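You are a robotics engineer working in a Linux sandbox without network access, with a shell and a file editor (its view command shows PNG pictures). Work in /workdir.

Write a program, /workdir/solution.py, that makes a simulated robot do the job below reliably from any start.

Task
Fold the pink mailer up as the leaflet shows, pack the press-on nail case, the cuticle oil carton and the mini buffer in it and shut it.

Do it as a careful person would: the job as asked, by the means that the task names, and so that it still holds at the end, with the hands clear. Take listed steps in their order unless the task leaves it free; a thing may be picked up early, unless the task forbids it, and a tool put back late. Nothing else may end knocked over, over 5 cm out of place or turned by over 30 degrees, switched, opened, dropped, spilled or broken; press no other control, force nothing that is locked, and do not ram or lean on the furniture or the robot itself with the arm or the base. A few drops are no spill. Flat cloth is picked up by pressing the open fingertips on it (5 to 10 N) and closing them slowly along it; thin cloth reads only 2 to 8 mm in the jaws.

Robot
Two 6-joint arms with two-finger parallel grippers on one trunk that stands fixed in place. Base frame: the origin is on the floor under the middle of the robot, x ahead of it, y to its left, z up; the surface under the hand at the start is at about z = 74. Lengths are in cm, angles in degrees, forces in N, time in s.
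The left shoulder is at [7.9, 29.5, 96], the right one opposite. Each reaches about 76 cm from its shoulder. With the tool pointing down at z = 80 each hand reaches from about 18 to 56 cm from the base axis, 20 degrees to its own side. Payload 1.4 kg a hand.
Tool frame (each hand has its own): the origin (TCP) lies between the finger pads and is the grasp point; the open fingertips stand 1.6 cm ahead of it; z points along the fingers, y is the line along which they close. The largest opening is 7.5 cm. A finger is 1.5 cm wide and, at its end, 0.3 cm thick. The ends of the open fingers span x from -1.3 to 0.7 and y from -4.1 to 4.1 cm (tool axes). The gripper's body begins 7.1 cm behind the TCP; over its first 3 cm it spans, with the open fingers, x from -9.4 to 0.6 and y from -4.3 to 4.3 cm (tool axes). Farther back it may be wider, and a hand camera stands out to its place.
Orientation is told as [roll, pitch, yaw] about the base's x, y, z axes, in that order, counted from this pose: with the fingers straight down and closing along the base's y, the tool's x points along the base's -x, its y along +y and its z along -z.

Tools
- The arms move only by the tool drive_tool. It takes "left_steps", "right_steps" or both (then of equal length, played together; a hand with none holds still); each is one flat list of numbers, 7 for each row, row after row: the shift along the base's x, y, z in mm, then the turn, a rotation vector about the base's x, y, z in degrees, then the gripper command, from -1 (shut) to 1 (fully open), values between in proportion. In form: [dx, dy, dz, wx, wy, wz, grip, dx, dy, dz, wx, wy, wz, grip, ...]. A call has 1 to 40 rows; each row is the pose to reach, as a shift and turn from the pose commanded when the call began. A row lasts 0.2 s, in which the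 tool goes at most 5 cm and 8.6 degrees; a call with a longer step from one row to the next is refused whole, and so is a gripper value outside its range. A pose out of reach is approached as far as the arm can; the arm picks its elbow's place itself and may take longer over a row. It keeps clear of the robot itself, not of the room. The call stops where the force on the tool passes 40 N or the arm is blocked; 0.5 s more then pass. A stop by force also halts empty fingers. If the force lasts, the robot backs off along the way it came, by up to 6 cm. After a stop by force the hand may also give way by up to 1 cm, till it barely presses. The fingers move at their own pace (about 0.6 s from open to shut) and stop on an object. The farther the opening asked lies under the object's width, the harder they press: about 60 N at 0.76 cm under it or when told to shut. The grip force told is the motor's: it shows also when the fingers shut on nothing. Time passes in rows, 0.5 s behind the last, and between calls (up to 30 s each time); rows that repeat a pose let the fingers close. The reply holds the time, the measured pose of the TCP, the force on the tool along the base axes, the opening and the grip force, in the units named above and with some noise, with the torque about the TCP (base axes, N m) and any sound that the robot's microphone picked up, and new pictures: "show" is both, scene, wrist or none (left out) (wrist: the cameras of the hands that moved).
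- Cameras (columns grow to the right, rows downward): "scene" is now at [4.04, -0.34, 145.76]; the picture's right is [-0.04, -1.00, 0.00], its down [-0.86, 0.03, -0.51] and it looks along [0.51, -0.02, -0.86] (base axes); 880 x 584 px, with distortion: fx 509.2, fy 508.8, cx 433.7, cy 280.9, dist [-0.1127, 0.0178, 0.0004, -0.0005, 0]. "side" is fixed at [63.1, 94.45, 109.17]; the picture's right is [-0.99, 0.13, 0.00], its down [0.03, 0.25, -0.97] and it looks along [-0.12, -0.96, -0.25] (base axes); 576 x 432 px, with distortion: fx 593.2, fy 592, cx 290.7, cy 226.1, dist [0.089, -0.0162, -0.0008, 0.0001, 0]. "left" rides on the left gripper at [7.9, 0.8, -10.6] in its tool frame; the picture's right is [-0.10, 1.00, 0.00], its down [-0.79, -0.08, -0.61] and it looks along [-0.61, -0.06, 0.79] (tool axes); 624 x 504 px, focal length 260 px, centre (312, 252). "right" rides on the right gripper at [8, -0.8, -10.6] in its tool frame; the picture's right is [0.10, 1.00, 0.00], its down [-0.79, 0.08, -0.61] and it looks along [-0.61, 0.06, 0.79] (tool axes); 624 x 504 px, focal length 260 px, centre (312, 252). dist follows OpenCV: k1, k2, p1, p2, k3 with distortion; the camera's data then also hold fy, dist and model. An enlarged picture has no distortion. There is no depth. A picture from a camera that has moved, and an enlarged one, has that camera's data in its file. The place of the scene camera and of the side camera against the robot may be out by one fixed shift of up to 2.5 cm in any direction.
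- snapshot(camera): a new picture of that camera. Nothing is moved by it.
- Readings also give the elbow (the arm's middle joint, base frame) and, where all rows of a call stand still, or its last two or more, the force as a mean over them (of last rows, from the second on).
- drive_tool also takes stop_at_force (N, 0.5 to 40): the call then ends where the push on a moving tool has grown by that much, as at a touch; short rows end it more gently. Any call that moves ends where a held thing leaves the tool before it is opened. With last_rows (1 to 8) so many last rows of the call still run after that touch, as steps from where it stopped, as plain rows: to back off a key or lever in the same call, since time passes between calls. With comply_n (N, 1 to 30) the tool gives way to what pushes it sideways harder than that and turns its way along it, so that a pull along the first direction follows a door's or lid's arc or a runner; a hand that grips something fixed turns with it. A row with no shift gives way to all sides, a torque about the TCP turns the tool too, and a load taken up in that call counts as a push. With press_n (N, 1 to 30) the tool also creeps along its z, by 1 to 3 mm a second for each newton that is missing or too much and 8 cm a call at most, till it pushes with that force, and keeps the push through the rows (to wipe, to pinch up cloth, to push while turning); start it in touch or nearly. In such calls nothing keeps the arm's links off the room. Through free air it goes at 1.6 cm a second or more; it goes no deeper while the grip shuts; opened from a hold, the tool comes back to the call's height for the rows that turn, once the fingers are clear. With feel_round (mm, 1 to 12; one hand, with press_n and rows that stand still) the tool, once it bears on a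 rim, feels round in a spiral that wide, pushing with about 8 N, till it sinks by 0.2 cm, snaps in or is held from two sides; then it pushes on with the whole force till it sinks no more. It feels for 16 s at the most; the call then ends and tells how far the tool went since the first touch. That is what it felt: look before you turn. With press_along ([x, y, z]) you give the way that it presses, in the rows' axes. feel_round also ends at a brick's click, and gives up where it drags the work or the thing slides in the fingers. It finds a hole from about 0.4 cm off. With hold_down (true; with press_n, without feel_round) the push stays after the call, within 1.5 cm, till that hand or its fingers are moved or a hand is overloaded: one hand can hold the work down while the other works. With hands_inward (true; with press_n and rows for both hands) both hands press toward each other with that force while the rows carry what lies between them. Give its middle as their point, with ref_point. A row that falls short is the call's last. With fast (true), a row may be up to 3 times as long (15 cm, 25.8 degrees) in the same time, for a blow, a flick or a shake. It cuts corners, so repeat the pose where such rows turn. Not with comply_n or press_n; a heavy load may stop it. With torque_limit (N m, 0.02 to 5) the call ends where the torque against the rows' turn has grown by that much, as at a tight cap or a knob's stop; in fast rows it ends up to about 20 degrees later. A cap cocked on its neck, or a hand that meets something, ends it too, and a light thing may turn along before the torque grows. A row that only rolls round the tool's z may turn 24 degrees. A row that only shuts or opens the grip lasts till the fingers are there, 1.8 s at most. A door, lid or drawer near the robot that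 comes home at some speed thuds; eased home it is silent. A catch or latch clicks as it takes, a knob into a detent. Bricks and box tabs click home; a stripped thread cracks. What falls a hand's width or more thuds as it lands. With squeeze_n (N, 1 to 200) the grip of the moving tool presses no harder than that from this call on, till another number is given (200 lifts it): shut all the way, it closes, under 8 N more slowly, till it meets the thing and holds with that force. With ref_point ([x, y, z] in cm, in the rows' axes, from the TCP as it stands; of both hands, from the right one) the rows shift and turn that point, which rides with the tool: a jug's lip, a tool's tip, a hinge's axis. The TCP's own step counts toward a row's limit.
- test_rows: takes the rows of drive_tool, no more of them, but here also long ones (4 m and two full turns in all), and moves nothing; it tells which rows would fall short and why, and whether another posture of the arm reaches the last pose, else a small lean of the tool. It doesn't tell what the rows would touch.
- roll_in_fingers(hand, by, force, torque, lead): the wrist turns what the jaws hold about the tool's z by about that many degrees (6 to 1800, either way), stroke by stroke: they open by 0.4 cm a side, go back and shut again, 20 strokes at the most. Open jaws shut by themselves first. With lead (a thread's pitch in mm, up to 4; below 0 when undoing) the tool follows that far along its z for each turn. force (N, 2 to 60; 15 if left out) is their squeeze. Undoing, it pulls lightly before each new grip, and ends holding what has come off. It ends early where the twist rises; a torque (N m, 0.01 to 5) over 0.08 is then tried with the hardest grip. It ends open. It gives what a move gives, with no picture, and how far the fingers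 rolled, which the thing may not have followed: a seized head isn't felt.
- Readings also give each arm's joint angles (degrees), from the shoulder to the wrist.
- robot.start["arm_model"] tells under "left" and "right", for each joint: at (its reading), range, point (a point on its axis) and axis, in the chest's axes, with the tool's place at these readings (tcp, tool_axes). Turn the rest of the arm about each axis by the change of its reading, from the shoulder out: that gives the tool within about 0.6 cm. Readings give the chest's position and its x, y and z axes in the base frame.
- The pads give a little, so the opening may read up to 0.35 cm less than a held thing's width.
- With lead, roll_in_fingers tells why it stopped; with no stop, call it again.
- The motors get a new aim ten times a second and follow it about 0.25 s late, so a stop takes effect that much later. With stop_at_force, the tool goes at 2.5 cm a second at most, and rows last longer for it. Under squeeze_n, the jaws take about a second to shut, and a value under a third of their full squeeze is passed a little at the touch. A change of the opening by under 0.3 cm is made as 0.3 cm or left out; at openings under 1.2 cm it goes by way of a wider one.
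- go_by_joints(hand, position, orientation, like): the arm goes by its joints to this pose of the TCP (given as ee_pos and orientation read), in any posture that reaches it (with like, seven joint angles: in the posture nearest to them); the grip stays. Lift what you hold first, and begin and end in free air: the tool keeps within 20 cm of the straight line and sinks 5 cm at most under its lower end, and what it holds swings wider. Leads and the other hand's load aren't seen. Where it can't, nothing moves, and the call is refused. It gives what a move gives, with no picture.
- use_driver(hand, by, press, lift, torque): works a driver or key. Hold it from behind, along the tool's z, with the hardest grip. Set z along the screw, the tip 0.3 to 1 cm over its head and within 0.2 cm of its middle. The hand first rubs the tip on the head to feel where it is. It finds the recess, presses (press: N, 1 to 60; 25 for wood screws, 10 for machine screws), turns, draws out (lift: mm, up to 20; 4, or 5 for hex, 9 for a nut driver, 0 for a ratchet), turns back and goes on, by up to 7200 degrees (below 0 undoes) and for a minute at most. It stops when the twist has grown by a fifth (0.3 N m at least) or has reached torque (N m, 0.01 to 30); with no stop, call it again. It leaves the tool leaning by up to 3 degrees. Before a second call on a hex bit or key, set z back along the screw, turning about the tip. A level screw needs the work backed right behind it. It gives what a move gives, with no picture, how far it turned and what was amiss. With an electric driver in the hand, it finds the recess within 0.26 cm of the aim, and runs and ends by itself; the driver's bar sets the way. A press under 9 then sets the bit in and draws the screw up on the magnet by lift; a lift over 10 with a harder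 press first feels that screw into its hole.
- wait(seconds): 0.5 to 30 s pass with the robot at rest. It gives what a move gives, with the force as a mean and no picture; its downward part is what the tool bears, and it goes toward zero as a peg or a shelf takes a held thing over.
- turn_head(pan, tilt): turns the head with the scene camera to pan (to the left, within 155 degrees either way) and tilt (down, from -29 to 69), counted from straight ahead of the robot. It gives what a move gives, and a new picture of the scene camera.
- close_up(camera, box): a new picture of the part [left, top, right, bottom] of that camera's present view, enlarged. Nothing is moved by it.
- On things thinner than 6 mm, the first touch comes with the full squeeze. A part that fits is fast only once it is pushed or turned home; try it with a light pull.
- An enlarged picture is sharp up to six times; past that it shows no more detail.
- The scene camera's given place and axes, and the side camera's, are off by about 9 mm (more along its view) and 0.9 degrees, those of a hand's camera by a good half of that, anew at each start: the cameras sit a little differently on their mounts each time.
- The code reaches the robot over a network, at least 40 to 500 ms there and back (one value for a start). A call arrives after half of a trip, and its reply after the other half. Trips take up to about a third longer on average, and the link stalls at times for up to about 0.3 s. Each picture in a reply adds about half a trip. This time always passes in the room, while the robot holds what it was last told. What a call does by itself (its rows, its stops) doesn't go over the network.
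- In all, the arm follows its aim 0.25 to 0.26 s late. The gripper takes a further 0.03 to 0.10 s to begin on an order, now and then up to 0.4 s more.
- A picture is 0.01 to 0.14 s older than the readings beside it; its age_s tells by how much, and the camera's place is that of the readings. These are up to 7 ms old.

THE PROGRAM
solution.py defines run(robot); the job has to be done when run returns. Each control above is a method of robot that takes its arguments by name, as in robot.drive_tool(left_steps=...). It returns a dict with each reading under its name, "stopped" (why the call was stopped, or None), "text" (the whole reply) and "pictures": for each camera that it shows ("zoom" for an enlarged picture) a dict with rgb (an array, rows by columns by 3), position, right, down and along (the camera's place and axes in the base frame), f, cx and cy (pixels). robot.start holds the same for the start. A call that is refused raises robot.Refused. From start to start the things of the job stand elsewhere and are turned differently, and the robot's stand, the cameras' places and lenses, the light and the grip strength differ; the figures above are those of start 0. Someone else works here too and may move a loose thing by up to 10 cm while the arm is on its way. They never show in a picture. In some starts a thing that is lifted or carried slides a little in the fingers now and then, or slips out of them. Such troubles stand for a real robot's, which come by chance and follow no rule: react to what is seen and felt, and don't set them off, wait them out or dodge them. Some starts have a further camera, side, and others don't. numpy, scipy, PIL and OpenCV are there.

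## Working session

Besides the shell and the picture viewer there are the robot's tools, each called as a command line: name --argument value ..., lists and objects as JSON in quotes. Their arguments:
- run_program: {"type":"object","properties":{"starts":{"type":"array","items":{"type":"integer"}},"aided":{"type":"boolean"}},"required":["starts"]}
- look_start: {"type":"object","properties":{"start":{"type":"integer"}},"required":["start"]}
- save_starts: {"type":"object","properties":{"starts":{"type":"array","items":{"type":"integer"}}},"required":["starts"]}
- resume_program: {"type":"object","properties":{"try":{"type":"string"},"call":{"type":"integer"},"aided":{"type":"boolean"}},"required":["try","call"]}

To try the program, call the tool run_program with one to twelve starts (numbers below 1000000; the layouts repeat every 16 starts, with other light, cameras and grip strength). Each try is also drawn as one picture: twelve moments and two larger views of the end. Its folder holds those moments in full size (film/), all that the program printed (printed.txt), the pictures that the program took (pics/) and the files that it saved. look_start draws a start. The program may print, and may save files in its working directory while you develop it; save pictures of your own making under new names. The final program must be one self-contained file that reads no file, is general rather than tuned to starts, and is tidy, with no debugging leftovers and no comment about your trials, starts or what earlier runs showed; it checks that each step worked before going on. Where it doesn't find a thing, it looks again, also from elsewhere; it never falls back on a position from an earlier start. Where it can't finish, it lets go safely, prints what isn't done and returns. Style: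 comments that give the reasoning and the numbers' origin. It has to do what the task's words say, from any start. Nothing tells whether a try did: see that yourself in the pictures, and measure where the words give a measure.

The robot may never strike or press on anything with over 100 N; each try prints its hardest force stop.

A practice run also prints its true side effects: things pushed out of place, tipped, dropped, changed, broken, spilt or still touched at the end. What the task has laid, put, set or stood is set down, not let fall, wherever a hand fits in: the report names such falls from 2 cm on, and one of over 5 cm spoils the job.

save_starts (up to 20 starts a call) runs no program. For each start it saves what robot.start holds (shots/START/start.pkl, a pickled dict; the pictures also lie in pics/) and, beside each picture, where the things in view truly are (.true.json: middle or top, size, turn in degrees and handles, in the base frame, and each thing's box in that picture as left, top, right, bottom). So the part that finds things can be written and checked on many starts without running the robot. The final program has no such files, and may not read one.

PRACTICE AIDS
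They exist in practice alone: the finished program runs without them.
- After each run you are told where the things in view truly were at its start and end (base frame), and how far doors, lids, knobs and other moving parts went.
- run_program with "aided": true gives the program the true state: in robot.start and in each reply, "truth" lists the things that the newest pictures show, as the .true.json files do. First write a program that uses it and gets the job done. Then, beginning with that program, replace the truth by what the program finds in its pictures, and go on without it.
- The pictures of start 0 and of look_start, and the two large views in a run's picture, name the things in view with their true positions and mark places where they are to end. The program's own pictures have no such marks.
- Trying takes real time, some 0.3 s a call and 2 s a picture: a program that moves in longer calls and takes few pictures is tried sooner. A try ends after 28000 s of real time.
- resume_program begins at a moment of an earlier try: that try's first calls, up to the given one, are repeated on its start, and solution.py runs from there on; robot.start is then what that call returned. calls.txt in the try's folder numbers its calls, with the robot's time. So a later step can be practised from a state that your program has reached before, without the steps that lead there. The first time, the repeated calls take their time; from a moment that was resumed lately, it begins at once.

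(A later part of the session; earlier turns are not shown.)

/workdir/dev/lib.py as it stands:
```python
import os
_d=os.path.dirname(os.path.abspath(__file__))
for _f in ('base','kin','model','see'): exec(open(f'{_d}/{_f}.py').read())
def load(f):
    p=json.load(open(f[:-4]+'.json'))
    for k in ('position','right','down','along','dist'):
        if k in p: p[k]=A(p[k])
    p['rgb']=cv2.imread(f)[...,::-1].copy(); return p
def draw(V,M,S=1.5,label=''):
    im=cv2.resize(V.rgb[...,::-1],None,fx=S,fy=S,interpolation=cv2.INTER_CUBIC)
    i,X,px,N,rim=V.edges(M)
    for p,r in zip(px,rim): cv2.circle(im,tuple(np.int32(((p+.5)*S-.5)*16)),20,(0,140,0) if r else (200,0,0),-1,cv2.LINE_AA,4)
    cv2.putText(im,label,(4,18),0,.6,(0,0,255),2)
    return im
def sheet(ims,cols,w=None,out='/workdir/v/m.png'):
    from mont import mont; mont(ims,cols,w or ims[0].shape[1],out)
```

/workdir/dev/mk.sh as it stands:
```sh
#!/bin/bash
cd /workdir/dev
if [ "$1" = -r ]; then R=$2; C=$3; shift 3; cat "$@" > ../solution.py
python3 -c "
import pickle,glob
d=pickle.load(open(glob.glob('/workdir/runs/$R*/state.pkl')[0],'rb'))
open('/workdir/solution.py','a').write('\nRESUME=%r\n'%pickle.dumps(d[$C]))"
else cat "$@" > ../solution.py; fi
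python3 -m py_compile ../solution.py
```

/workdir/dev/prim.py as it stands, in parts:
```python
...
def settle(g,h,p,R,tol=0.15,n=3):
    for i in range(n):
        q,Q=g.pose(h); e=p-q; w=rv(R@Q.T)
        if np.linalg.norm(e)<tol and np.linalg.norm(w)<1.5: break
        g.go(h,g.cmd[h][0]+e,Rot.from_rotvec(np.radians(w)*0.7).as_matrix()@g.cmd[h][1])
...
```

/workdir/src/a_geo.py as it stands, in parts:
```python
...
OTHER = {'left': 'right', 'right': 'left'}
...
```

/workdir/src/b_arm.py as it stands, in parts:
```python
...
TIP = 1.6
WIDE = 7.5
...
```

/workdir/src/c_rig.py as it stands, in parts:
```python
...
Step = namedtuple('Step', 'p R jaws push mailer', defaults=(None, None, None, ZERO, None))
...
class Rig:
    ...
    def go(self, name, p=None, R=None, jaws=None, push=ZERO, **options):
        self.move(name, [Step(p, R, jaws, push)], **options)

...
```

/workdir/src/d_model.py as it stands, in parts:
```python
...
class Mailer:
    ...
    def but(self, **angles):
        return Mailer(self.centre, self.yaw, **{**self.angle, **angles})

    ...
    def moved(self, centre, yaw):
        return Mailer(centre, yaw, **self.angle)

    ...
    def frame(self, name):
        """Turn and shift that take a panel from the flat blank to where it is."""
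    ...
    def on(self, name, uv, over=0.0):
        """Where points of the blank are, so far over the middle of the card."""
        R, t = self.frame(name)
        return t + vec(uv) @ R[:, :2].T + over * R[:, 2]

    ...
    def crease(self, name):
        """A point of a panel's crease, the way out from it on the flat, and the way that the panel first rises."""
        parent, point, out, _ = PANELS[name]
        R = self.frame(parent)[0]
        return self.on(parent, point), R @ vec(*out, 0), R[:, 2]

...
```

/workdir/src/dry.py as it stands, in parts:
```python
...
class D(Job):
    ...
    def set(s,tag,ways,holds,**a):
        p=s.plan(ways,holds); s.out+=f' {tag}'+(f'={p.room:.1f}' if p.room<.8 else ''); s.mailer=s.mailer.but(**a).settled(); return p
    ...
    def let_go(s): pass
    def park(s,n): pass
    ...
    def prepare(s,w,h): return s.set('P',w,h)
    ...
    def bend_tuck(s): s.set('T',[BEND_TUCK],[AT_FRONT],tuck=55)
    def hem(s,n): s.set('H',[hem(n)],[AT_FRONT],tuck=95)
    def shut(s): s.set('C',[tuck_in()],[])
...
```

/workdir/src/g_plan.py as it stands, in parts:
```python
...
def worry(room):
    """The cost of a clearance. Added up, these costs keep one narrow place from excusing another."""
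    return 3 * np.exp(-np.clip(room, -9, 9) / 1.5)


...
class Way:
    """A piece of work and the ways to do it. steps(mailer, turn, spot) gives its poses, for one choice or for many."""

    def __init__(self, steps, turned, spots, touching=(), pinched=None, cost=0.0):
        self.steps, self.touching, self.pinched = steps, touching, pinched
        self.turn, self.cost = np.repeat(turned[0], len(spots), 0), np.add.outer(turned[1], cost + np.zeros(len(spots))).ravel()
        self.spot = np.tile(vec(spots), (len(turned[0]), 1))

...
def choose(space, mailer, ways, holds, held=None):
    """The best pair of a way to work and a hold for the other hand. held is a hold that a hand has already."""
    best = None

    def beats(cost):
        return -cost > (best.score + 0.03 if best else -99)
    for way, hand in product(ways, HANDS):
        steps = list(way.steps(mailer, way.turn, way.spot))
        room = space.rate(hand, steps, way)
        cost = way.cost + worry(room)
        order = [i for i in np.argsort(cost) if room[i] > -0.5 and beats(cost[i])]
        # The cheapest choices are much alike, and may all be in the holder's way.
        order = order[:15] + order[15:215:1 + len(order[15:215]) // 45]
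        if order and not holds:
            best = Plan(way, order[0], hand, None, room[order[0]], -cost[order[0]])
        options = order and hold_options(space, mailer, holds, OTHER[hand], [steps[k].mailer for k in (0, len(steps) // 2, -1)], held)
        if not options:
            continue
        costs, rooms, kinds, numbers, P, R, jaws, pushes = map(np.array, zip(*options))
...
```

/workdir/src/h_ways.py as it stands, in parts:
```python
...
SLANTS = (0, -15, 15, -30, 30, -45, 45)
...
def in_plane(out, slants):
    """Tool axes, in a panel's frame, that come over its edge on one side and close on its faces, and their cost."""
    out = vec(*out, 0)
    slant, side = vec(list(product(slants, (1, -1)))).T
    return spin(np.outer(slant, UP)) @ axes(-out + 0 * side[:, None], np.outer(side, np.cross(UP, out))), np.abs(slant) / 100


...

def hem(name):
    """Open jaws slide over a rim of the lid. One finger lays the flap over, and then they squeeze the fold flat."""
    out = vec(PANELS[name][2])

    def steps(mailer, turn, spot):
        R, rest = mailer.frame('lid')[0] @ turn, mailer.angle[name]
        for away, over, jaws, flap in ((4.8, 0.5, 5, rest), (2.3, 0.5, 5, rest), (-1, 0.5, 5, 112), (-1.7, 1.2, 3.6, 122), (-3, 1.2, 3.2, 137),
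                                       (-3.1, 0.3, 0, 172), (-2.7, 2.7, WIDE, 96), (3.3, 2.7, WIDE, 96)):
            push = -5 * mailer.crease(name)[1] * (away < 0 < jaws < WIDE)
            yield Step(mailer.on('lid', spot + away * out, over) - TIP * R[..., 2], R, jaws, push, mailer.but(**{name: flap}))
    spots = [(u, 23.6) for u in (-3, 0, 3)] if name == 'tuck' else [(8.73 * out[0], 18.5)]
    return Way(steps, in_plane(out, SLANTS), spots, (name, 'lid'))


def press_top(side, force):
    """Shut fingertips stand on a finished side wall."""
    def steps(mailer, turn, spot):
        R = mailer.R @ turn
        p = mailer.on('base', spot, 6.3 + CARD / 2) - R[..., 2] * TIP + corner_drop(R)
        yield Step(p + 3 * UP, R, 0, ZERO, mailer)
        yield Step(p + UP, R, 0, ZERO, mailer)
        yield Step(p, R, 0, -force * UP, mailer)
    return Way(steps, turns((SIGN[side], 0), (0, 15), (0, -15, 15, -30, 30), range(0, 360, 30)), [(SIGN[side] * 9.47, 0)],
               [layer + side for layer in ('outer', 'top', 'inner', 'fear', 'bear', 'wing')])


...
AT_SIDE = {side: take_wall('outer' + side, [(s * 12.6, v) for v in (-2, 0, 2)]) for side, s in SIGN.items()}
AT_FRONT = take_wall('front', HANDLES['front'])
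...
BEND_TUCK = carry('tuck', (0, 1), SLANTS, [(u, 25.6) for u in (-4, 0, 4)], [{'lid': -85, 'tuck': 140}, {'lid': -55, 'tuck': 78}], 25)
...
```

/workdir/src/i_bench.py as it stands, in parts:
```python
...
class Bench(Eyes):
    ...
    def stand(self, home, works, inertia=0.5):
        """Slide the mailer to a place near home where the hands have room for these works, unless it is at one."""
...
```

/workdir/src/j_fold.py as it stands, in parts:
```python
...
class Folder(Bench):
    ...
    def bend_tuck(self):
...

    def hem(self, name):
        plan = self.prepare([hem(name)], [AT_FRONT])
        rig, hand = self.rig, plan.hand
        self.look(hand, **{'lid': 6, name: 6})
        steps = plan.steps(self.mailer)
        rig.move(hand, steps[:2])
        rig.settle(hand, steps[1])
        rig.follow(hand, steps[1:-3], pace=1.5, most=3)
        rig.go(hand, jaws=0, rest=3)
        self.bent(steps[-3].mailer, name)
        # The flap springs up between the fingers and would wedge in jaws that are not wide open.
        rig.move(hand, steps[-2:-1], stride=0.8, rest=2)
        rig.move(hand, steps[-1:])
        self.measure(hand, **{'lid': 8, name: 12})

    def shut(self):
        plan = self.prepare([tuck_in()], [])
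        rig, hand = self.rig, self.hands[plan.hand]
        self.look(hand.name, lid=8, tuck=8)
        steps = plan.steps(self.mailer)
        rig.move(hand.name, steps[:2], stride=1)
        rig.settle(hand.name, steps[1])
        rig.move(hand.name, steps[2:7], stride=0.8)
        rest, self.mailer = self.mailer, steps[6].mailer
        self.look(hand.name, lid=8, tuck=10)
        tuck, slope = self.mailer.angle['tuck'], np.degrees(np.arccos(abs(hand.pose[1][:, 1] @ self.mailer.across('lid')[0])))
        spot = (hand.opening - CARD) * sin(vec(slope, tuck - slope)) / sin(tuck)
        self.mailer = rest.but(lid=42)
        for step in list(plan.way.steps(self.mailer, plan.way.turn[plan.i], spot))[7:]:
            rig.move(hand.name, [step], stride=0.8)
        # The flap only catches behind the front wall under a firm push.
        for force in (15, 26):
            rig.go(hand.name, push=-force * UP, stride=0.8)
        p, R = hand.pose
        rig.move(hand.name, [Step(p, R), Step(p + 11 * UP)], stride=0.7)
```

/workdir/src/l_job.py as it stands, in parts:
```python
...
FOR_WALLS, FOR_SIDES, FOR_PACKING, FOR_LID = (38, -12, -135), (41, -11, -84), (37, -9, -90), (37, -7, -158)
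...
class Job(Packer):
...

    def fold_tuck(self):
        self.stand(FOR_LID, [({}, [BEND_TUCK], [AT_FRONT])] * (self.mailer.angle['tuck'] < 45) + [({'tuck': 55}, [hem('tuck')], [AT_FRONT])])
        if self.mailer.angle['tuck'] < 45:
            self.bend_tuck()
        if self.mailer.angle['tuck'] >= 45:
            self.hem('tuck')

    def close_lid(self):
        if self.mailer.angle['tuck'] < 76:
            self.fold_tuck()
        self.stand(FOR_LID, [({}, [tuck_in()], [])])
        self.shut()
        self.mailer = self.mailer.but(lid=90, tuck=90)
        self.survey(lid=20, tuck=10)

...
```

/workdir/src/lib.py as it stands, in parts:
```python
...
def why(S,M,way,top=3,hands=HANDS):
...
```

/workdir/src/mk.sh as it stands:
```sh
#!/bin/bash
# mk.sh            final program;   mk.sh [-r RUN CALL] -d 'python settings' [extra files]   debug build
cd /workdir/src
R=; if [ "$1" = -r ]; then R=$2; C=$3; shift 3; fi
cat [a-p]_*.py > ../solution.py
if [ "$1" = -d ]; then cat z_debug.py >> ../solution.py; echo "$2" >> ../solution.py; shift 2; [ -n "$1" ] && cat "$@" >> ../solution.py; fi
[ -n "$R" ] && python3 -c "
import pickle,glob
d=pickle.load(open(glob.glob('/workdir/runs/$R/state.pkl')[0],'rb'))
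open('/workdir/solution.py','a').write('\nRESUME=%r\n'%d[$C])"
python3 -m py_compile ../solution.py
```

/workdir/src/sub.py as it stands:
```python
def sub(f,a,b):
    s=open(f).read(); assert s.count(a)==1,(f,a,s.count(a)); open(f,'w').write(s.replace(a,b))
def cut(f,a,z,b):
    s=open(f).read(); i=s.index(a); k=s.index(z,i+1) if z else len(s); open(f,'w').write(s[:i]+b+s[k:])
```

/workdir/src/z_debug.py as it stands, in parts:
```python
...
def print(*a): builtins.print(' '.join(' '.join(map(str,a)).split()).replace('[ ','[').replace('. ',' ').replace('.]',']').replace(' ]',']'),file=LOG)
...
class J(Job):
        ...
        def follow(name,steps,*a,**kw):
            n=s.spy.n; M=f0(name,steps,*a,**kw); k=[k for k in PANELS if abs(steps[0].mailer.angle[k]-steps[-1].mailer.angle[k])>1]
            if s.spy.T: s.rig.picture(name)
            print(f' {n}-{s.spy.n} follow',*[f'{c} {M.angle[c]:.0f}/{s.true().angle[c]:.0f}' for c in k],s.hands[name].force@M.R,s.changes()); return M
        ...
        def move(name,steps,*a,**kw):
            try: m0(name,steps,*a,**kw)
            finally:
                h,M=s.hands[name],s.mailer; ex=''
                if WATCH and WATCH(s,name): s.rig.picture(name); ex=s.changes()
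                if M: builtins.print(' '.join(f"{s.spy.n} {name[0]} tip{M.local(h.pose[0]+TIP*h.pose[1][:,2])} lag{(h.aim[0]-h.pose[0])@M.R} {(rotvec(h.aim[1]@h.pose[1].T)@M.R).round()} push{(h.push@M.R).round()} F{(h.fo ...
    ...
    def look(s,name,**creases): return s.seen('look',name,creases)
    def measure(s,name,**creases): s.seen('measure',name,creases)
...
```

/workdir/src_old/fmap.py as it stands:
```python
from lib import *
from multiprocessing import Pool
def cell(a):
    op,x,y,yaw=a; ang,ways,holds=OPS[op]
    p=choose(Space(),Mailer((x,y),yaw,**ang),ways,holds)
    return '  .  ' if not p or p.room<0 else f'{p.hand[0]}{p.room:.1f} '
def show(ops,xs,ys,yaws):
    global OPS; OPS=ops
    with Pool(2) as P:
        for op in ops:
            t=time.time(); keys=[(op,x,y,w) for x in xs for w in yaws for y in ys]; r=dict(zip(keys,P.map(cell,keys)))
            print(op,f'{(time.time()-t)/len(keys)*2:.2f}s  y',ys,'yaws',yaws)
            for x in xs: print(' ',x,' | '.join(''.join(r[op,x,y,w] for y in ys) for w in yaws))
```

```bash
cd /workdir; for r in 088 094 097 100; do echo == $r; tail -32 runs/${r}_start3/solution.py | cut -c1-220 | grep -A14 "tuck_in" | head -8; head -c 900 runs/${r}_start3/printed.txt; done
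```

```text
2-mont.py cols width files -> /workdir/v/m.png ; rect.load(png) loads a picture with camera data
3:## Leaflet: 1 flat, 2 front+back walls up, 3 ears in, 4 outer side walls up, 5 inner walls rolled in (tabs in slots), 6 wings+tuck flap folded, 7 lid shut (flap+wings INSIDE)
4-## Mailer frame: u=right (yaw dir), v=back; table z=74, card ~0.3 thick, hinges at mid thickness
5:base |u|<9.82,|v|<5.9; walls to |v|=12.2; ears hinge |u|=9.5, to 14.75; outer wall 9.82..16.12, top ..16.82, inner ..22.7(+tabs 22.98); lid v 12.2..23.6 |u|<8.73; wings to 13.9; tuck flap to 29.15
6-layouts: base centre x 26..48,y -4..-27, yaw -64..-161; tray on left (items x 35..77)
7-## Gripper (tool frame x,z): finger plate (0.6,1.6),(-0.6,1.6),(-5.8,-3.7),(-9.5,-5.2),(-9.5,-6),(0.6,-6); thickness .3 at tip,.75 at z=-1.2,2.4 at z=-5.5
8-body z -6..-8.7, x -9.8..0.6,y+-4.3; cylinder r2.9 at x=-4.4 to z=-19.5; camera cube at x 8.5,z -12.4 on rod
--
25-- back wall: edge-lift wing, deep pinch, arc to 165 with holder; front wall: edge lift, deep pinch at 40deg lean, rotate to 155 (or anchor-squeeze)
26:- side flap / wings / ears: leading finger sweeps panel round hinge, trailing finger ends behind parent, then squeeze. wings need rest>=85, tuck little set; close lid with one fingertip on tuck flap (sticking), other hand holds box
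27-- creases bend NEGATIVE too, same law (-64 -> -32). horizontal tool near the arm is infeasible: keep leans <=50. model.py = articulated Mailer; lib.py loads all offline; prim.rep() prints true state + marks
28:- DECIDED back wall = Z-fold: wing edge lift + deep pinch, holder on base, carry lid crease along wall arc with lid abs angle <=65 (lid ends leaning back ~50, frees everything). wings later by pinch-roll (pushing swings the lid). ears by sweeps with holder.
29-- press_n=25+comply_n=3 with still rows SELF-LEVELS the two open fingertips in 2-4 s (cmd pose then unknown -> relative moves, resync after)
30-- see.py: View + fit(view,M,spread) edge fit (40ms), works on hand cams; hand cam mount off up to 8mm -> calibrate from fingertips; kinematic error ~0.6-0.9cm => ALWAYS look() before precise ops
31-- edge lift: inner finger creeps if squeeze > ~0.8*N; release must not slam the panel flat
--
--
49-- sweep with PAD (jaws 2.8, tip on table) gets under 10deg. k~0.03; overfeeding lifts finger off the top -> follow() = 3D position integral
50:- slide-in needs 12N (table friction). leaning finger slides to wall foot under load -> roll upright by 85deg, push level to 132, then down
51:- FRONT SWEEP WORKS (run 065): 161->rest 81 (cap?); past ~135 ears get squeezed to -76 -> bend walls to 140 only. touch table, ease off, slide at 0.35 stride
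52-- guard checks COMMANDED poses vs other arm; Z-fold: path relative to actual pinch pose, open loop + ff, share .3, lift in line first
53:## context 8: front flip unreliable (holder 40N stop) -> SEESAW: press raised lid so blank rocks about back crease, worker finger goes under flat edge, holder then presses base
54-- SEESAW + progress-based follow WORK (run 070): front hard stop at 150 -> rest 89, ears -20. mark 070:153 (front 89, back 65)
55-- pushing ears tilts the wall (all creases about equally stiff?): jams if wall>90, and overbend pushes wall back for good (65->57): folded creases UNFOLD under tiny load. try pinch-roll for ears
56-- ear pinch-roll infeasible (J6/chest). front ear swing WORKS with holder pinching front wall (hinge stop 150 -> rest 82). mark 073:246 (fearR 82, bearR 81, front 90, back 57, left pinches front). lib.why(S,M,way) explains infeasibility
--
62-- run 084: tabs must then be PRESSED HOME: shut fingers on wall top (u=9.3) 10-15N -> "heard: click, click" at top>=80 (use as check)
63:- LID PLAN: pack; raise lid by wingR pinch (other holds box); holder pinches TUCK from above pressing 8N (wing hold can't take yaw torque), other swings wing to 160; tuck pinch-roll to ~100 only (its spring holds lid shut); close with V-cage of open jaws, holder presses side wall top
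== 088
  666 PLAN room 0.3 left spot[ 0.  18.5] z[ 1. -0.  0.] x[-0.  -0.5 -0.9] | hold right spot[ 6.5 -8.6] z[ 0. -0. -1.] x[ 1. -0.  0.]
  666 route left room 0.3
  668 look l q1.00 fix[-0.5 -0.   0.1][-0. -3.  0.] lid~-24 wingL~61 [ 38.2 -11.7]-89 lid=-21
  673 look l q0.98 fix[-0.6 -0.1  0.3][-0. -5. -0.] lid~-24 wingL~96 [ 38.2 -11.7]-90 TILT 1 lid=-24 wingL=92
  678 squeezed [ 38.2 -13.5]-96 TILT 1 wingL=102 l[-8.7  7.2 12.3] o0.0 F[-7. -3.  0.]
  680 look l q1.00 fix[-0.8 -0.3 -0.1][-1. -5. -0.] lid~-21 wingL~66 [ 38.  -12.2]-90 TILT 1 lid=-21 wingL=60
== MARK 680 hemL (63s)
== 094
  771 PLAN room 2.5 right spot[ 0.  23.6] z[-0.3  0.2 -0.9] x[ 1.   0.1 -0.3] | hold None
  773 look r q0.94 fix[-0.4  1.2  0.3][ 1. -6. -0.] lid~6 tuck~93 [38.5 -4.3]-156 
== MARK 773 over (4s)
    tu100/95  l0.0 F-0,1,3
    li20/18 tu105/96  l0.0 F1,0,3
    li32/32 tu110/102  l0.0 F8,3,0
    li44/44 tu116/102  l0.0 F6,2,1
    li55/56 tu116/103  l0.0 F7,3,1
    li66/61 tu116/101  l0.0 F1,-1,9
    li72/64  l0.0 F7,5,2
    li82/79 tu95/82  l0.0 F-0,1,6
    li91/84 tu95/69  l0.0 F-4,-2,14
  794 tucked [38.1 -3.6]-156 lid=84 tuck=69 r[-0.3 -6.5  5.7] o7.49 F[-4. -2. 14.]
== MARK 794 tucked (51s)
  796 left [37.7 -3.3]-157 lid=40 tuck=87 r[-0.3 -6.4 12.8] o7.49 F[-0.  0. -4.]
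== 097
  771 PLAN room 2.5 right spot[2.9 4.2] z[-0.3 -0.1 -1. ] x[ 1.  -0.  -0.3] | hold None
  773 look r q0.93 fix[-0.6  1.2  0.3][ 1. -6. -0.] lid~6 tuck~93 [38.5 -4.3]-156 
  777 look r q0.86 fix[-0.8  1.1  0.1][ 3. -5.  0.] lid~44 tuck~99 [38.2 -3.6]-156 lid=42 tuck=99
[2.6 3.7] (np.float64(-3.5747505623137137), array(-0.))
    li48/50 tu126/119  l0.0 F8,4,-1
    li56/58 tu126/118  l0.0 F7,3,0
    li64/67 tu126/117  l0.0 F7,4,2
    li72/78 tu126/115  l0.0 F8,4,2
    li76/82 tu102/98  l0.0 F-7,-5,2
    li82/86 tu96/98  l0.0 F-7,-3,2
    li91/91 tu87/96  l0.0 F-6,-4,6
  792 tucked [37.8 -3.3]-156 lid=91 tuck=96 r[ 0.2 -1.6  6.4] o4.26 F[-6. -4.  6.]
== MARK 792 tucked (47s)
  794 left [37.6 -3.3]-156 lid=48 r[-0.2 -0.4 14.6] o4.29 F[-0. -0. -3.]
== 100
  794 F [37.8 -3.3]-156 lid=91 tuck=96 r[ 0.3 -1.6  6.3] o4.26 F[-3. -3. 13.]
  796 F [37.8 -3.3]-156  r[ 0.3 -1.5  6.3] o4.26 F[-3. -3. 18.]
  798 F [37.8 -3.3]-156  r[ 0.5 -1.3  6.2] o4.26 F[-2. -3. 25.]
  800 left [37.8 -3.3]-156  r[ 0.8 -1.3 19. ] o4.29 F[ 1.  1. -4.]
  801 look r q0.87 fix[0.1 2.1 0.3][ 8. -7.  1.] lid~84 tuck~95 [37.8 -3.3]-156 
```

```bash
cd /workdir/src; cat > t.py <<'E'
from sub import *
cut('h_ways.py','def hem(name):','def press_top',"""def hem():
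    \"\"\"Open jaws slide over the lid's rim and lay the tuck flap over. They squeeze the fold flat, and set the lid upright by it.\"\"\"
    def steps(mailer, turn, spot):
        def step(away, over, jaws, **angles):
            state = mailer.but(**angles)
            R, push = state.frame('lid')[0] @ turn, -5 * state.crease('tuck')[1] * (away < 0 < jaws < WIDE)
            return Step(state.on('lid', spot + (0, away), over) - TIP * R[..., 2], R, jaws, push, state)
        yield from (step(4.8, 0.5, 5), step(2.3, 0.5, 5), step(-1, 0.5, 5, tuck=112), step(-1.7, 1.2, 3.6, tuck=122), step(-3, 1.2, 3.2, tuck=137))
        for lid in (*np.linspace(mailer.angle['lid'], 16, 5), 2):
            yield step(-3.1, 0.3, 0, tuck=172, lid=lid)
        yield from (step(-2.7, 2.7, WIDE, tuck=96, lid=2), step(3.3, 2.7, WIDE, tuck=96, lid=2))
    return Way(steps, in_plane((0, 1), SLANTS), [(u, 23.6) for u in (-3, 0, 3)], ('tuck', 'lid'))


""")
cut('j_fold.py','    def hem(self, name):','    def shut(self)',"""    def hem_tuck(self):
        plan = self.prepare([hem()], [AT_FRONT])
        rig, hand = self.rig, plan.hand
        self.look(hand, lid=6, tuck=6)
        steps = plan.steps(self.mailer)
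        rig.move(hand, steps[:2])
        rig.settle(hand, steps[1])
        rig.follow(hand, steps[1:5], pace=1.5, most=3)
        rig.go(hand, jaws=0, rest=3)
        self.mailer = steps[-1].mailer
        rig.move(hand, steps[6:-2], stride=1.2)
        # The flap springs up between the fingers and would wedge in jaws that are not wide open.
        rig.move(hand, steps[-2:-1], stride=0.8, rest=2)
        rig.move(hand, steps[-1:])
        self.measure(hand, lid=15, tuck=12)

""")
sub('l_job.py',"[hem('tuck')]","[hem()]"); sub('l_job.py',"self.hem('tuck')","self.hem_tuck()")
sub('l_job.py',"if self.mailer.angle['tuck'] < 76:\n            self.fold_tuck()","if self.mailer.angle['tuck'] < 76 or self.mailer.angle['lid'] < -25:\n            return self.fold_tuck()")
sub('dry.py',"def hem(s,n): s.set('H',[hem(n)],[AT_FRONT],tuck=95)","def hem_tuck(s): s.set('H',[hem()],[AT_FRONT],tuck=95,lid=2)")
E
python3 t.py; ./mk.sh -r 114_start2 547 -d 'TRIES=3; MAX_TIME=1800'; head -3 ../runs/114_start2/calls.txt; grep -n "^547\b" ../runs/114_start2/calls.txt
```

```text
1 3.5 s drive_tool
2 8.7 s drive_tool
3 10.1 s turn_head
547:547 1199.9 s snapshot
```

resume_program --try "114_start2" --call 547 --aided true

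```text
start 2: the program ran to its end; ended at 1371 s after 67 calls; force stops 0; side effects: none; picture: runs/115_start2/film.png
truly, at the start (base frame, cm): pink mailer middle [44.9, -24.7, 74.1], turned -71.0 degrees; press-on nail case middle [50.2, 27.5, 75.2], turned -43.0 degrees; pink mailer inside top [45.3, -24.6, 74.3], turned -71.0 degrees; cuticle oil carton middle [45.3, 22.3, 75.2], turned -43.0 degrees; mini buffer middle [41.4, 18.2, 75.2], turned -43.0 degrees; pink mailer left front ear middle [32.5, -16.2, 74.1], turned to -0.0 degrees (shut 90.0, open 0.0); pink mailer left outer wall middle [40.6, -12.4, 74.1], turned to -0.0 degrees (shut 90.0, open 0.0); pink mailer front wall middle [36.4, -27.7, 74.1], turned to 0.0 degrees (shut 90.0, open 0.0); pink mailer left wall top middle [39.5, -9.1, 74.1], turned to 0.0 degrees (shut 90.0, open 0.0); pink mailer left inner wall middle [38.4, -5.9, 74.1], turned to 0.0 degrees (shut 90.0, open 0.0); pink mailer left back ear middle [49.3, -10.3, 74.1], turned to 0.0 degrees (shut 90.0, open 0.0); pink mailer back wall middle [53.5, -21.7, 74.1], turned to -0.0 degrees (shut 90.0, open 0.0); cream order tray middle [46.1, 23.1, 74.6], turned -43.0 degrees; pink mailer right front ear middle [40.5, -39.1, 74.1], turned to -0.0 degrees (shut 90.0, open 0.0); pink mailer right outer wall middle [49.2, -37.0, 74.1], turned to -0.0 degrees (shut 90.0, open 0.0); pink mailer left lid wing middle [58.3, -8.3, 74.1], turned to 0.0 degrees (shut 90.0, open 0.0)
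truly, at the end (base frame, cm): pink mailer middle [37.6, -6.8, 74.1], turned -161.0 degrees; press-on nail case middle [40.1, -7.5, 75.1], turned -162.0 degrees; pink mailer inside top [37.7, -7.2, 74.3], turned -161.0 degrees; cuticle oil carton middle [37.5, -2.9, 75.1], turned -160.0 degrees; mini buffer middle [33.1, -10.3, 75.1], turned -72.0 degrees; pink mailer tuck flap middle [42.5, -20.7, 90.1], turned to 63.1 degrees (shut 90.0, open 0.0); pink mailer right lid wing middle [32.3, -18.5, 85.8], turned to 85.6 degrees (shut 90.0, open 0.0); pink mailer lid middle [41.1, -16.8, 83.9], turned to -52.9 degrees (shut 90.0, open 0.0); pink mailer left lid wing middle [48.4, -12.8, 85.7], turned to 103.1 degrees (shut 90.0, open 0.0)
truly, parts that move: pink mailer left front ear turns from 90 (shut) to 0 (open) degrees: -0 at the start, -0 to 89.5 on the way, 89.5 at the end; pink mailer left outer wall turns from 90 (shut) to 0 (open) degrees: -0 at the start, -0 to 89.6 on the way, 89.6 at the end; pink mailer front wall turns from 90 (shut) to 0 (open) degrees: 0 at the start, 0 to 90.4 on the way, 90.4 at the end; pink mailer left wall top turns from 90 (shut) to 0 (open) degrees: 0 at the start, 0 to 84.5 on the way, 84.4 at the end; pink mailer left inner wall turns from 90 (shut) to 0 (open) degrees: 0 at the start, 0 to 94.9 on the way, 94.9 at the end; pink mailer left back ear turns from 90 (shut) to 0 (open) degrees: 0 at the start, 0 to 89.5 on the way, 89.5 at the end; pink mailer back wall turns from 90 (shut) to 0 (open) degrees: -0 at the start, -0 to 90.4 on the way, 89.5 at the end; pink mailer right front ear turns from 90 (shut) to 0 (open) degrees: -0 at the start, -0 to 89.5 on the way, 89.5 at the end
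Not done: fold the tuck flap, shut the lid.
```

```bash
cd /workdir/src; sed -i "s/| cut -c1/| sed -E 's\/ (top|inner)[RL]~90.[0-9]+\/\/g' | cut -c1/" lg; ./lg 115_start2; ./tr 115_start2 578 612
```

```text
== 547 fold the tuck flap 0s
549 look r 0.4 front~90/90 {wingR=86 topR=82 innerR=97 topL=84 innerL=95 x=38.3 y=-9.9 yaw=-91}
553 grip front 0.2
559 stock {yaw=-161}
561 look l 0.7 front~90/90 
564 grip front 0.2
570 stock {x=37.2 y=-7.3}
570 PLAN carry 1.6 r| l
572 look l 0.7 front~90/90 
576 grip front 0.2
578 look r 0.5 lid~-65/-63 tuck~0/0 
582 grip tuck 0.2
592 measure r 0.7 lid~-55/-53 tuck~64/63 {lid=-53 tuck=63}
Trying to fold the tuck flap: the hands have no room.
608 stock lid~-55/-53 tuck~65/63 
== 608 fold the tuck flap 248s
Trying to fold the tuck flap: the hands have no room.
610 stock lid~-55/-53 tuck~65/63 
== 610 fold the tuck flap 264s
Trying to fold the tuck flap: the hands have no room.
612 stock lid~-55/-53 tuck~65/63 
614 stock 
Not done: fold the tuck flap, shut the lid.
579 r tip[0 17.7 12.3] lag[-0 -0.3 0.5] [1 1 -0] push[0 0 0] F[0 2 3] o7.0
580 r tip[-0.1 17.7 12.7] lag[0.1 -0.4 0.7] [0 1 1] push[0 0 0] F[-3 6 -1] o7.0
581 r tip[0 17.4 12.9] lag[0 -0.3 0.6] [0 1 0] push[0 0 0] F[-3 3 -3] o7.0
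582 r tip[0.2 17 13.2] lag[-0.1 0.1 0.3] [2 1 -0] push[0 0 0] F[-5 4 0] o0.2
583 r tip[0 16.8 11.9] lag[0.1 0.1 0.1] [2 0 0] push[0 0 0] F[-5 3 1] o0.2
584 r tip[0.1 16.2 9.8] lag[0.1 0.1 0.8] [2 1 -0] push[0 0 0] F[-2 -0 5] o0.2
585 r tip[-1 15.6 10.7] lag[1.1 0.1 -2.1] [-2 -1 -2] push[0 0 0] F[13 3 26] o1.56
586 r tip[-1 15 11.5] lag[1.1 0.5 -0.7] [-1 -2 -2] push[0 0 0] F[4 2 0] o0.24
587 r tip[-0.8 14.7 13.2] lag[0.9 0.4 -0.2] [0 -2 -2] push[0 0 0] F[3 0 -3] o0.2
588 r tip[-0.8 14 15.1] lag[0.9 0.4 -0.3] [1 -2 -1] push[0 0 0] F[2 -2 -4] o0.2
589 r tip[-0.1 14.4 14.5] lag[0.2 0 0.2] [1 -0 -0] push[0 0 0] F[1 -1 -3] o4.49
590 r tip[3.6 13.2 19] lag[0.7 -0.3 -0.3] [1 -2 1] push[0 0 0] F[-2 1 -1] o4.49
593 r tip[4.9 14.1 18.4] lag[0.2 -0.4 0.1] [0 -1 1] push[0 0 0] F[-2 2 -2] o4.49
594 r tip[4.6 14.3 18.1] lag[0.3 -0.2 0.3] [0 -0 0] push[0 0 0] F[1 -1 4] o4.49
595 r tip[4.4 14.4 17.4] lag[0.2 -0.2 0.7] [0 0 0] push[0 0 0] F[0 -2 3] o4.49
596 r tip[4.5 14.5 17.4] lag[0.2 -0.2 0.7] [0 0 1] push[0 0 0] F[1 -2 3] o5.51
597 r tip[9.7 13 21.1] lag[-0 -0.5 0.4] [0 0 1] push[0 0 0] F[-1 3 -4] o5.51
598 r tip[9.7 13.3 23.7] lag[-0 -0.3 0.4] [0 -0 -0] push[0 0 0] F[0 -1 -5] o5.51
599 l tip[-4 -5.8 2.9] lag[0.4 0.3 -0] [0 -1 -1] push[0 0 0] F[-1 3 0] o0.2
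600 l tip[-4.2 -5.9 2.9] lag[0.2 0.1 0] [-0 -0 -0] push[0 0 0] F[-5 9 -0] o0.2
601 l tip[-4.2 -5.9 2.9] lag[0 0 0] [-0 -0 -0] push[0 0 0] F[-3 6 -1] o0.2
602 l tip[-4.2 -6 2.9] lag[-0 0.1 0] [0 0 -0] push[0 0 0] F[-3 6 -1] o3.03
603 l tip[-2.2 -6.4 9.1] lag[-0.1 0.6 0.6] [1 0 -0] push[0 0 0] F[0 -1 -3] o3.03
604 l tip[-2.1 -7 11.4] lag[-0.1 0.7 0.7] [2 1 -0] push[0 0 0] F[1 -1 -4] o3.03
605 r tip[11.9 36.8 36.6] lag[0.3 -0.2 0.8] [1 0 1] push[0 0 0] F[2 -4 -5] o7.51
606 l tip[-18.1 -48.6 37.4] lag[-0.3 0 0.1] [0 0 0] push[0 0 0] F[0 0 -4] o7.51
```

```bash
cd /workdir/src; cat fmap.py; cat > t.py <<'E'
from lib import *
j=state('115_start2',608); S,M=j.space,j.mailer
why(S,M,hem(),2)
for nm,h in (('none',[]),('front',[AT_FRONT]),('L',[AT_SIDE['L']]),('R',[AT_SIDE['R']])):
    print(nm,[ (lambda p: p and (p.hand[0],round(float(p.room),1)))(choose(S,M.moved(c,y),[hem()],h)) for c in ((37,-7),(42,-2),(34,0)) for y in (-180,-160,-135,-110)])
E
python3 t.py
```

```text
from lib import *
from multiprocessing import Pool
class NoTable:
    def gap(s,X): return 0*X[...,0]+9
def free():
    S=Space(); S.table=NoTable(); return S
def _row(a):
    x,yaw=a; o=''
    for y in YS:
        M=Mailer((x,y),yaw,**ANG); ps=[choose(free(),M.but(**an),w,h) for an,w,h in WORKS]
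        r=min(p.room if p else -1 for p in ps); o+='  . ' if r<0 else f'{ps[0].hand[0]}{min(99,int(r*10)):02d} '
    return o
def fmap(ang,works,xs=(34,39,44),ys=(-24,-16,-8,0),yaws=(-165,-145,-125,-105,-85)):
    global ANG,WORKS,YS; ANG,WORKS,YS=ang,works,ys
    with Pool(2) as P: rows=P.map(_row,[(x,w) for w in yaws for x in xs])
    print('x',xs,'y',ys)
    for k,w in enumerate(yaws): print(f'{w:5d}','| '.join(rows[k*len(xs):(k+1)*len(xs)]))
   l 31 z [-0.7 -0.6 -0.4] x [-0.7  0.6  0.4] [ 0.  23.6] reach -40.2@0 wingR -2.0@4[-6 -1 -5.] lid -0.9@9[-5  1 -4.]
   l 30 z [-0.7 -0.6 -0.4] x [-0.7  0.6  0.4] [-3.  23.6] reach -40.3@0 tuck -1.7@11[-6 -1 -8.] lid -1.5@4[-6  1 -8.]
   r 23 z [-0.5 -0.7 -0.5] x [ 0.9 -0.4 -0.3] [ 3.  23.6] tuck 2.6@6[-0 -1 -5.] lid 2.6@8[-0 -1 -5.] wingR 3.5@8[-1 -3 -8.]
   r 22 z [-0.5 -0.7 -0.5] x [ 0.9 -0.4 -0.3] [ 0.  23.6] tuck 2.6@6[-0 -1 -5.] lid 2.6@8[-0 -1 -5.] wingR 4.9@8[  8   0 -12.]
none [('r', 2.5), ('r', 2.5), ('r', 1.2), None, ('r', 2.5), ('r', 2.5), ('r', 1.2), None, ('r', 2.5), ('r', 2.5), ('r', 1.2), None]
front [('r', -0.9), ('r', -0.0), ('r', -0.3), None, ('r', -1.0), ('r', -0.0), ('r', 0.1), None, ('r', -2.4), ('r', -0.0), ('r', -0.1), None]
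L [('r', -0.3), ('r', -0.3), ('r', -0.3), None, ('r', -0.3), ('r', -0.3), ('r', -0.3), None, ('r', -0.3), ('r', -0.3), ('r', -0.3), None]
R [('r', -0.3), ('r', -0.3), None, None, ('r', -0.3), ('r', -0.3), ('r', -0.6), None, ('r', -0.3), None, None, None]
```

```bash
cd /workdir/src; cat > t.py <<'E'
from sub import *
sub('g_plan.py','''pinched=None, cost=0.0):
        self.steps, self.touching, self.pinched = steps, touching, pinched''','''pinched=None, cost=0.0, held_for=None):
        self.steps, self.touching, self.pinched, self.held_for = steps, touching, pinched, held_for''')
sub('g_plan.py','''        cost = way.cost + worry(room)
        order''','''        cost, steps = way.cost + worry(room), steps[:way.held_for]
        order''')
sub('h_ways.py',"for u in (-3, 0, 3)], ('tuck', 'lid'))","for u in (-3, 0, 3)], ('tuck', 'lid'), held_for=6)")
sub('j_fold.py','''        self.mailer = steps[-1].mailer
        rig.move(hand, steps[6:-2]''','''        # The pinched lid holds the mailer now, and needs the room where the other hand is.
        self.let_go()
        self.park(OTHER[hand])
        self.mailer = steps[-1].mailer
        rig.move(hand, steps[6:-2]''')
sub('j_fold.py','''    def hem_tuck(self):
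        plan = self.prepare([hem()], [AT_FRONT])''','''    def hem_tuck(self, holds):
        plan = self.prepare([hem()], holds)''')
cut('l_job.py','    def fold_tuck','    def close_lid','''    def fold_tuck(self):
        # On an upright lid the hand pushes straight down, and the mailer needs no holding.
        holds = [AT_FRONT] * (self.mailer.angle['lid'] < -25 or self.mailer.angle['tuck'] < 45)
        self.stand(FOR_LID, [({}, [BEND_TUCK], holds)] * (self.mailer.angle['tuck'] < 45) + [({'tuck': 55}, [hem()], holds)])
        if self.mailer.angle['tuck'] < 45:
            self.bend_tuck()
        if self.mailer.angle['tuck'] >= 45:
            self.hem_tuck(holds)

''')
sub('dry.py',"def hem_tuck(s): s.set('H',[hem()],[AT_FRONT]","def hem_tuck(s,h): s.set('H',[hem()],h")
E
python3 t.py; cat > t.py <<'E'
from lib import *
j=state('115_start2',608); S,M=j.space,j.mailer
print([ (lambda p: p and (p.hand[0],round(float(p.room),1)))(choose(S,M.moved(c,y),[hem()],[AT_FRONT])) for c in ((37,-7),(42,-2),(34,0)) for y in (-180,-160,-135,-110)])
E
python3 t.py; ./mk.sh -r 114_start2 547 -d 'TRIES=3; MAX_TIME=1800'
```

```text
[('r', 2.5), ('r', 2.5), ('r', 1.2), None, ('r', 2.5), ('r', 2.5), ('r', 1.2), None, ('r', 2.5), ('r', 2.5), ('r', 1.2), None]
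```

resume_program --try "114_start2" --call 547 --aided true

```text
start 2: the program ran to its end; ended at 1464 s after 112 calls; force stops 0; side effects: parcel tray was pushed out of place; picture: runs/116_start2/film.png
truly, at the start (base frame, cm): pink mailer middle [44.9, -24.7, 74.1], turned -71.0 degrees; press-on nail case middle [50.2, 27.5, 75.2], turned -43.0 degrees; pink mailer inside top [45.3, -24.6, 74.3], turned -71.0 degrees; cuticle oil carton middle [45.3, 22.3, 75.2], turned -43.0 degrees; mini buffer middle [41.4, 18.2, 75.2], turned -43.0 degrees; pink mailer left front ear middle [32.5, -16.2, 74.1], turned to -0.0 degrees (shut 90.0, open 0.0); pink mailer left outer wall middle [40.6, -12.4, 74.1], turned to -0.0 degrees (shut 90.0, open 0.0); pink mailer front wall middle [36.4, -27.7, 74.1], turned to 0.0 degrees (shut 90.0, open 0.0); pink mailer left wall top middle [39.5, -9.1, 74.1], turned to 0.0 degrees (shut 90.0, open 0.0); pink mailer left inner wall middle [38.4, -5.9, 74.1], turned to 0.0 degrees (shut 90.0, open 0.0); pink mailer left back ear middle [49.3, -10.3, 74.1], turned to 0.0 degrees (shut 90.0, open 0.0); pink mailer back wall middle [53.5, -21.7, 74.1], turned to -0.0 degrees (shut 90.0, open 0.0); cream order tray middle [46.1, 23.1, 74.6], turned -43.0 degrees; pink mailer right front ear middle [40.5, -39.1, 74.1], turned to -0.0 degrees (shut 90.0, open 0.0); pink mailer right outer wall middle [49.2, -37.0, 74.1], turned to -0.0 degrees (shut 90.0, open 0.0); pink mailer left lid wing middle [58.3, -8.3, 74.1], turned to 0.0 degrees (shut 90.0, open 0.0)
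truly, at the end (base frame, cm): pink mailer middle [40.1, 14.2, 74.1], turned 155.0 degrees; press-on nail case middle [41.8, 12.1, 75.1], turned 157.0 degrees; pink mailer inside top [39.9, 13.8, 74.3], turned 155.0 degrees; cuticle oil carton middle [42.6, 17.3, 75.1], turned 153.0 degrees; mini buffer middle [33.6, 15.8, 75.1], turned -118.0 degrees; pink mailer right wall top middle [31.5, 18.2, 80.5], turned to 82.4 degrees (shut 90.0, open 0.0); cream order tray middle [48.6, 29.8, 74.6], turned -34.0 degrees; pink mailer right front ear middle [32.8, 21.1, 77.1], turned to 89.5 degrees (shut 90.0, open 0.0); pink mailer front wall middle [42.6, 19.5, 77.3], turned to 90.6 degrees (shut 90.0, open 0.0)
truly, parts that move: pink mailer left front ear turns from 90 (shut) to 0 (open) degrees: -0 at the start, -0 to 89.5 on the way, 89.5 at the end; pink mailer left outer wall turns from 90 (shut) to 0 (open) degrees: -0 at the start, -0 to 89.6 on the way, 89.6 at the end; pink mailer front wall turns from 90 (shut) to 0 (open) degrees: 0 at the start, 0 to 91.2 on the way, 90.6 at the end; pink mailer left wall top turns from 90 (shut) to 0 (open) degrees: 0 at the start, 0 to 84.5 on the way, 84.1 at the end; pink mailer left inner wall turns from 90 (shut) to 0 (open) degrees: 0 at the start, 0 to 95.2 on the way, 95.2 at the end; pink mailer left back ear turns from 90 (shut) to 0 (open) degrees: 0 at the start, 0 to 89.5 on the way, 89.5 at the end; pink mailer back wall turns from 90 (shut) to 0 (open) degrees: -0 at the start, -0 to 91.2 on the way, 89.9 at the end; pink mailer right front ear turns from 90 (shut) to 0 (open) degrees: -0 at the start, -0 to 89.5 on the way, 89.5 at the end
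Not done: shut the lid.
```

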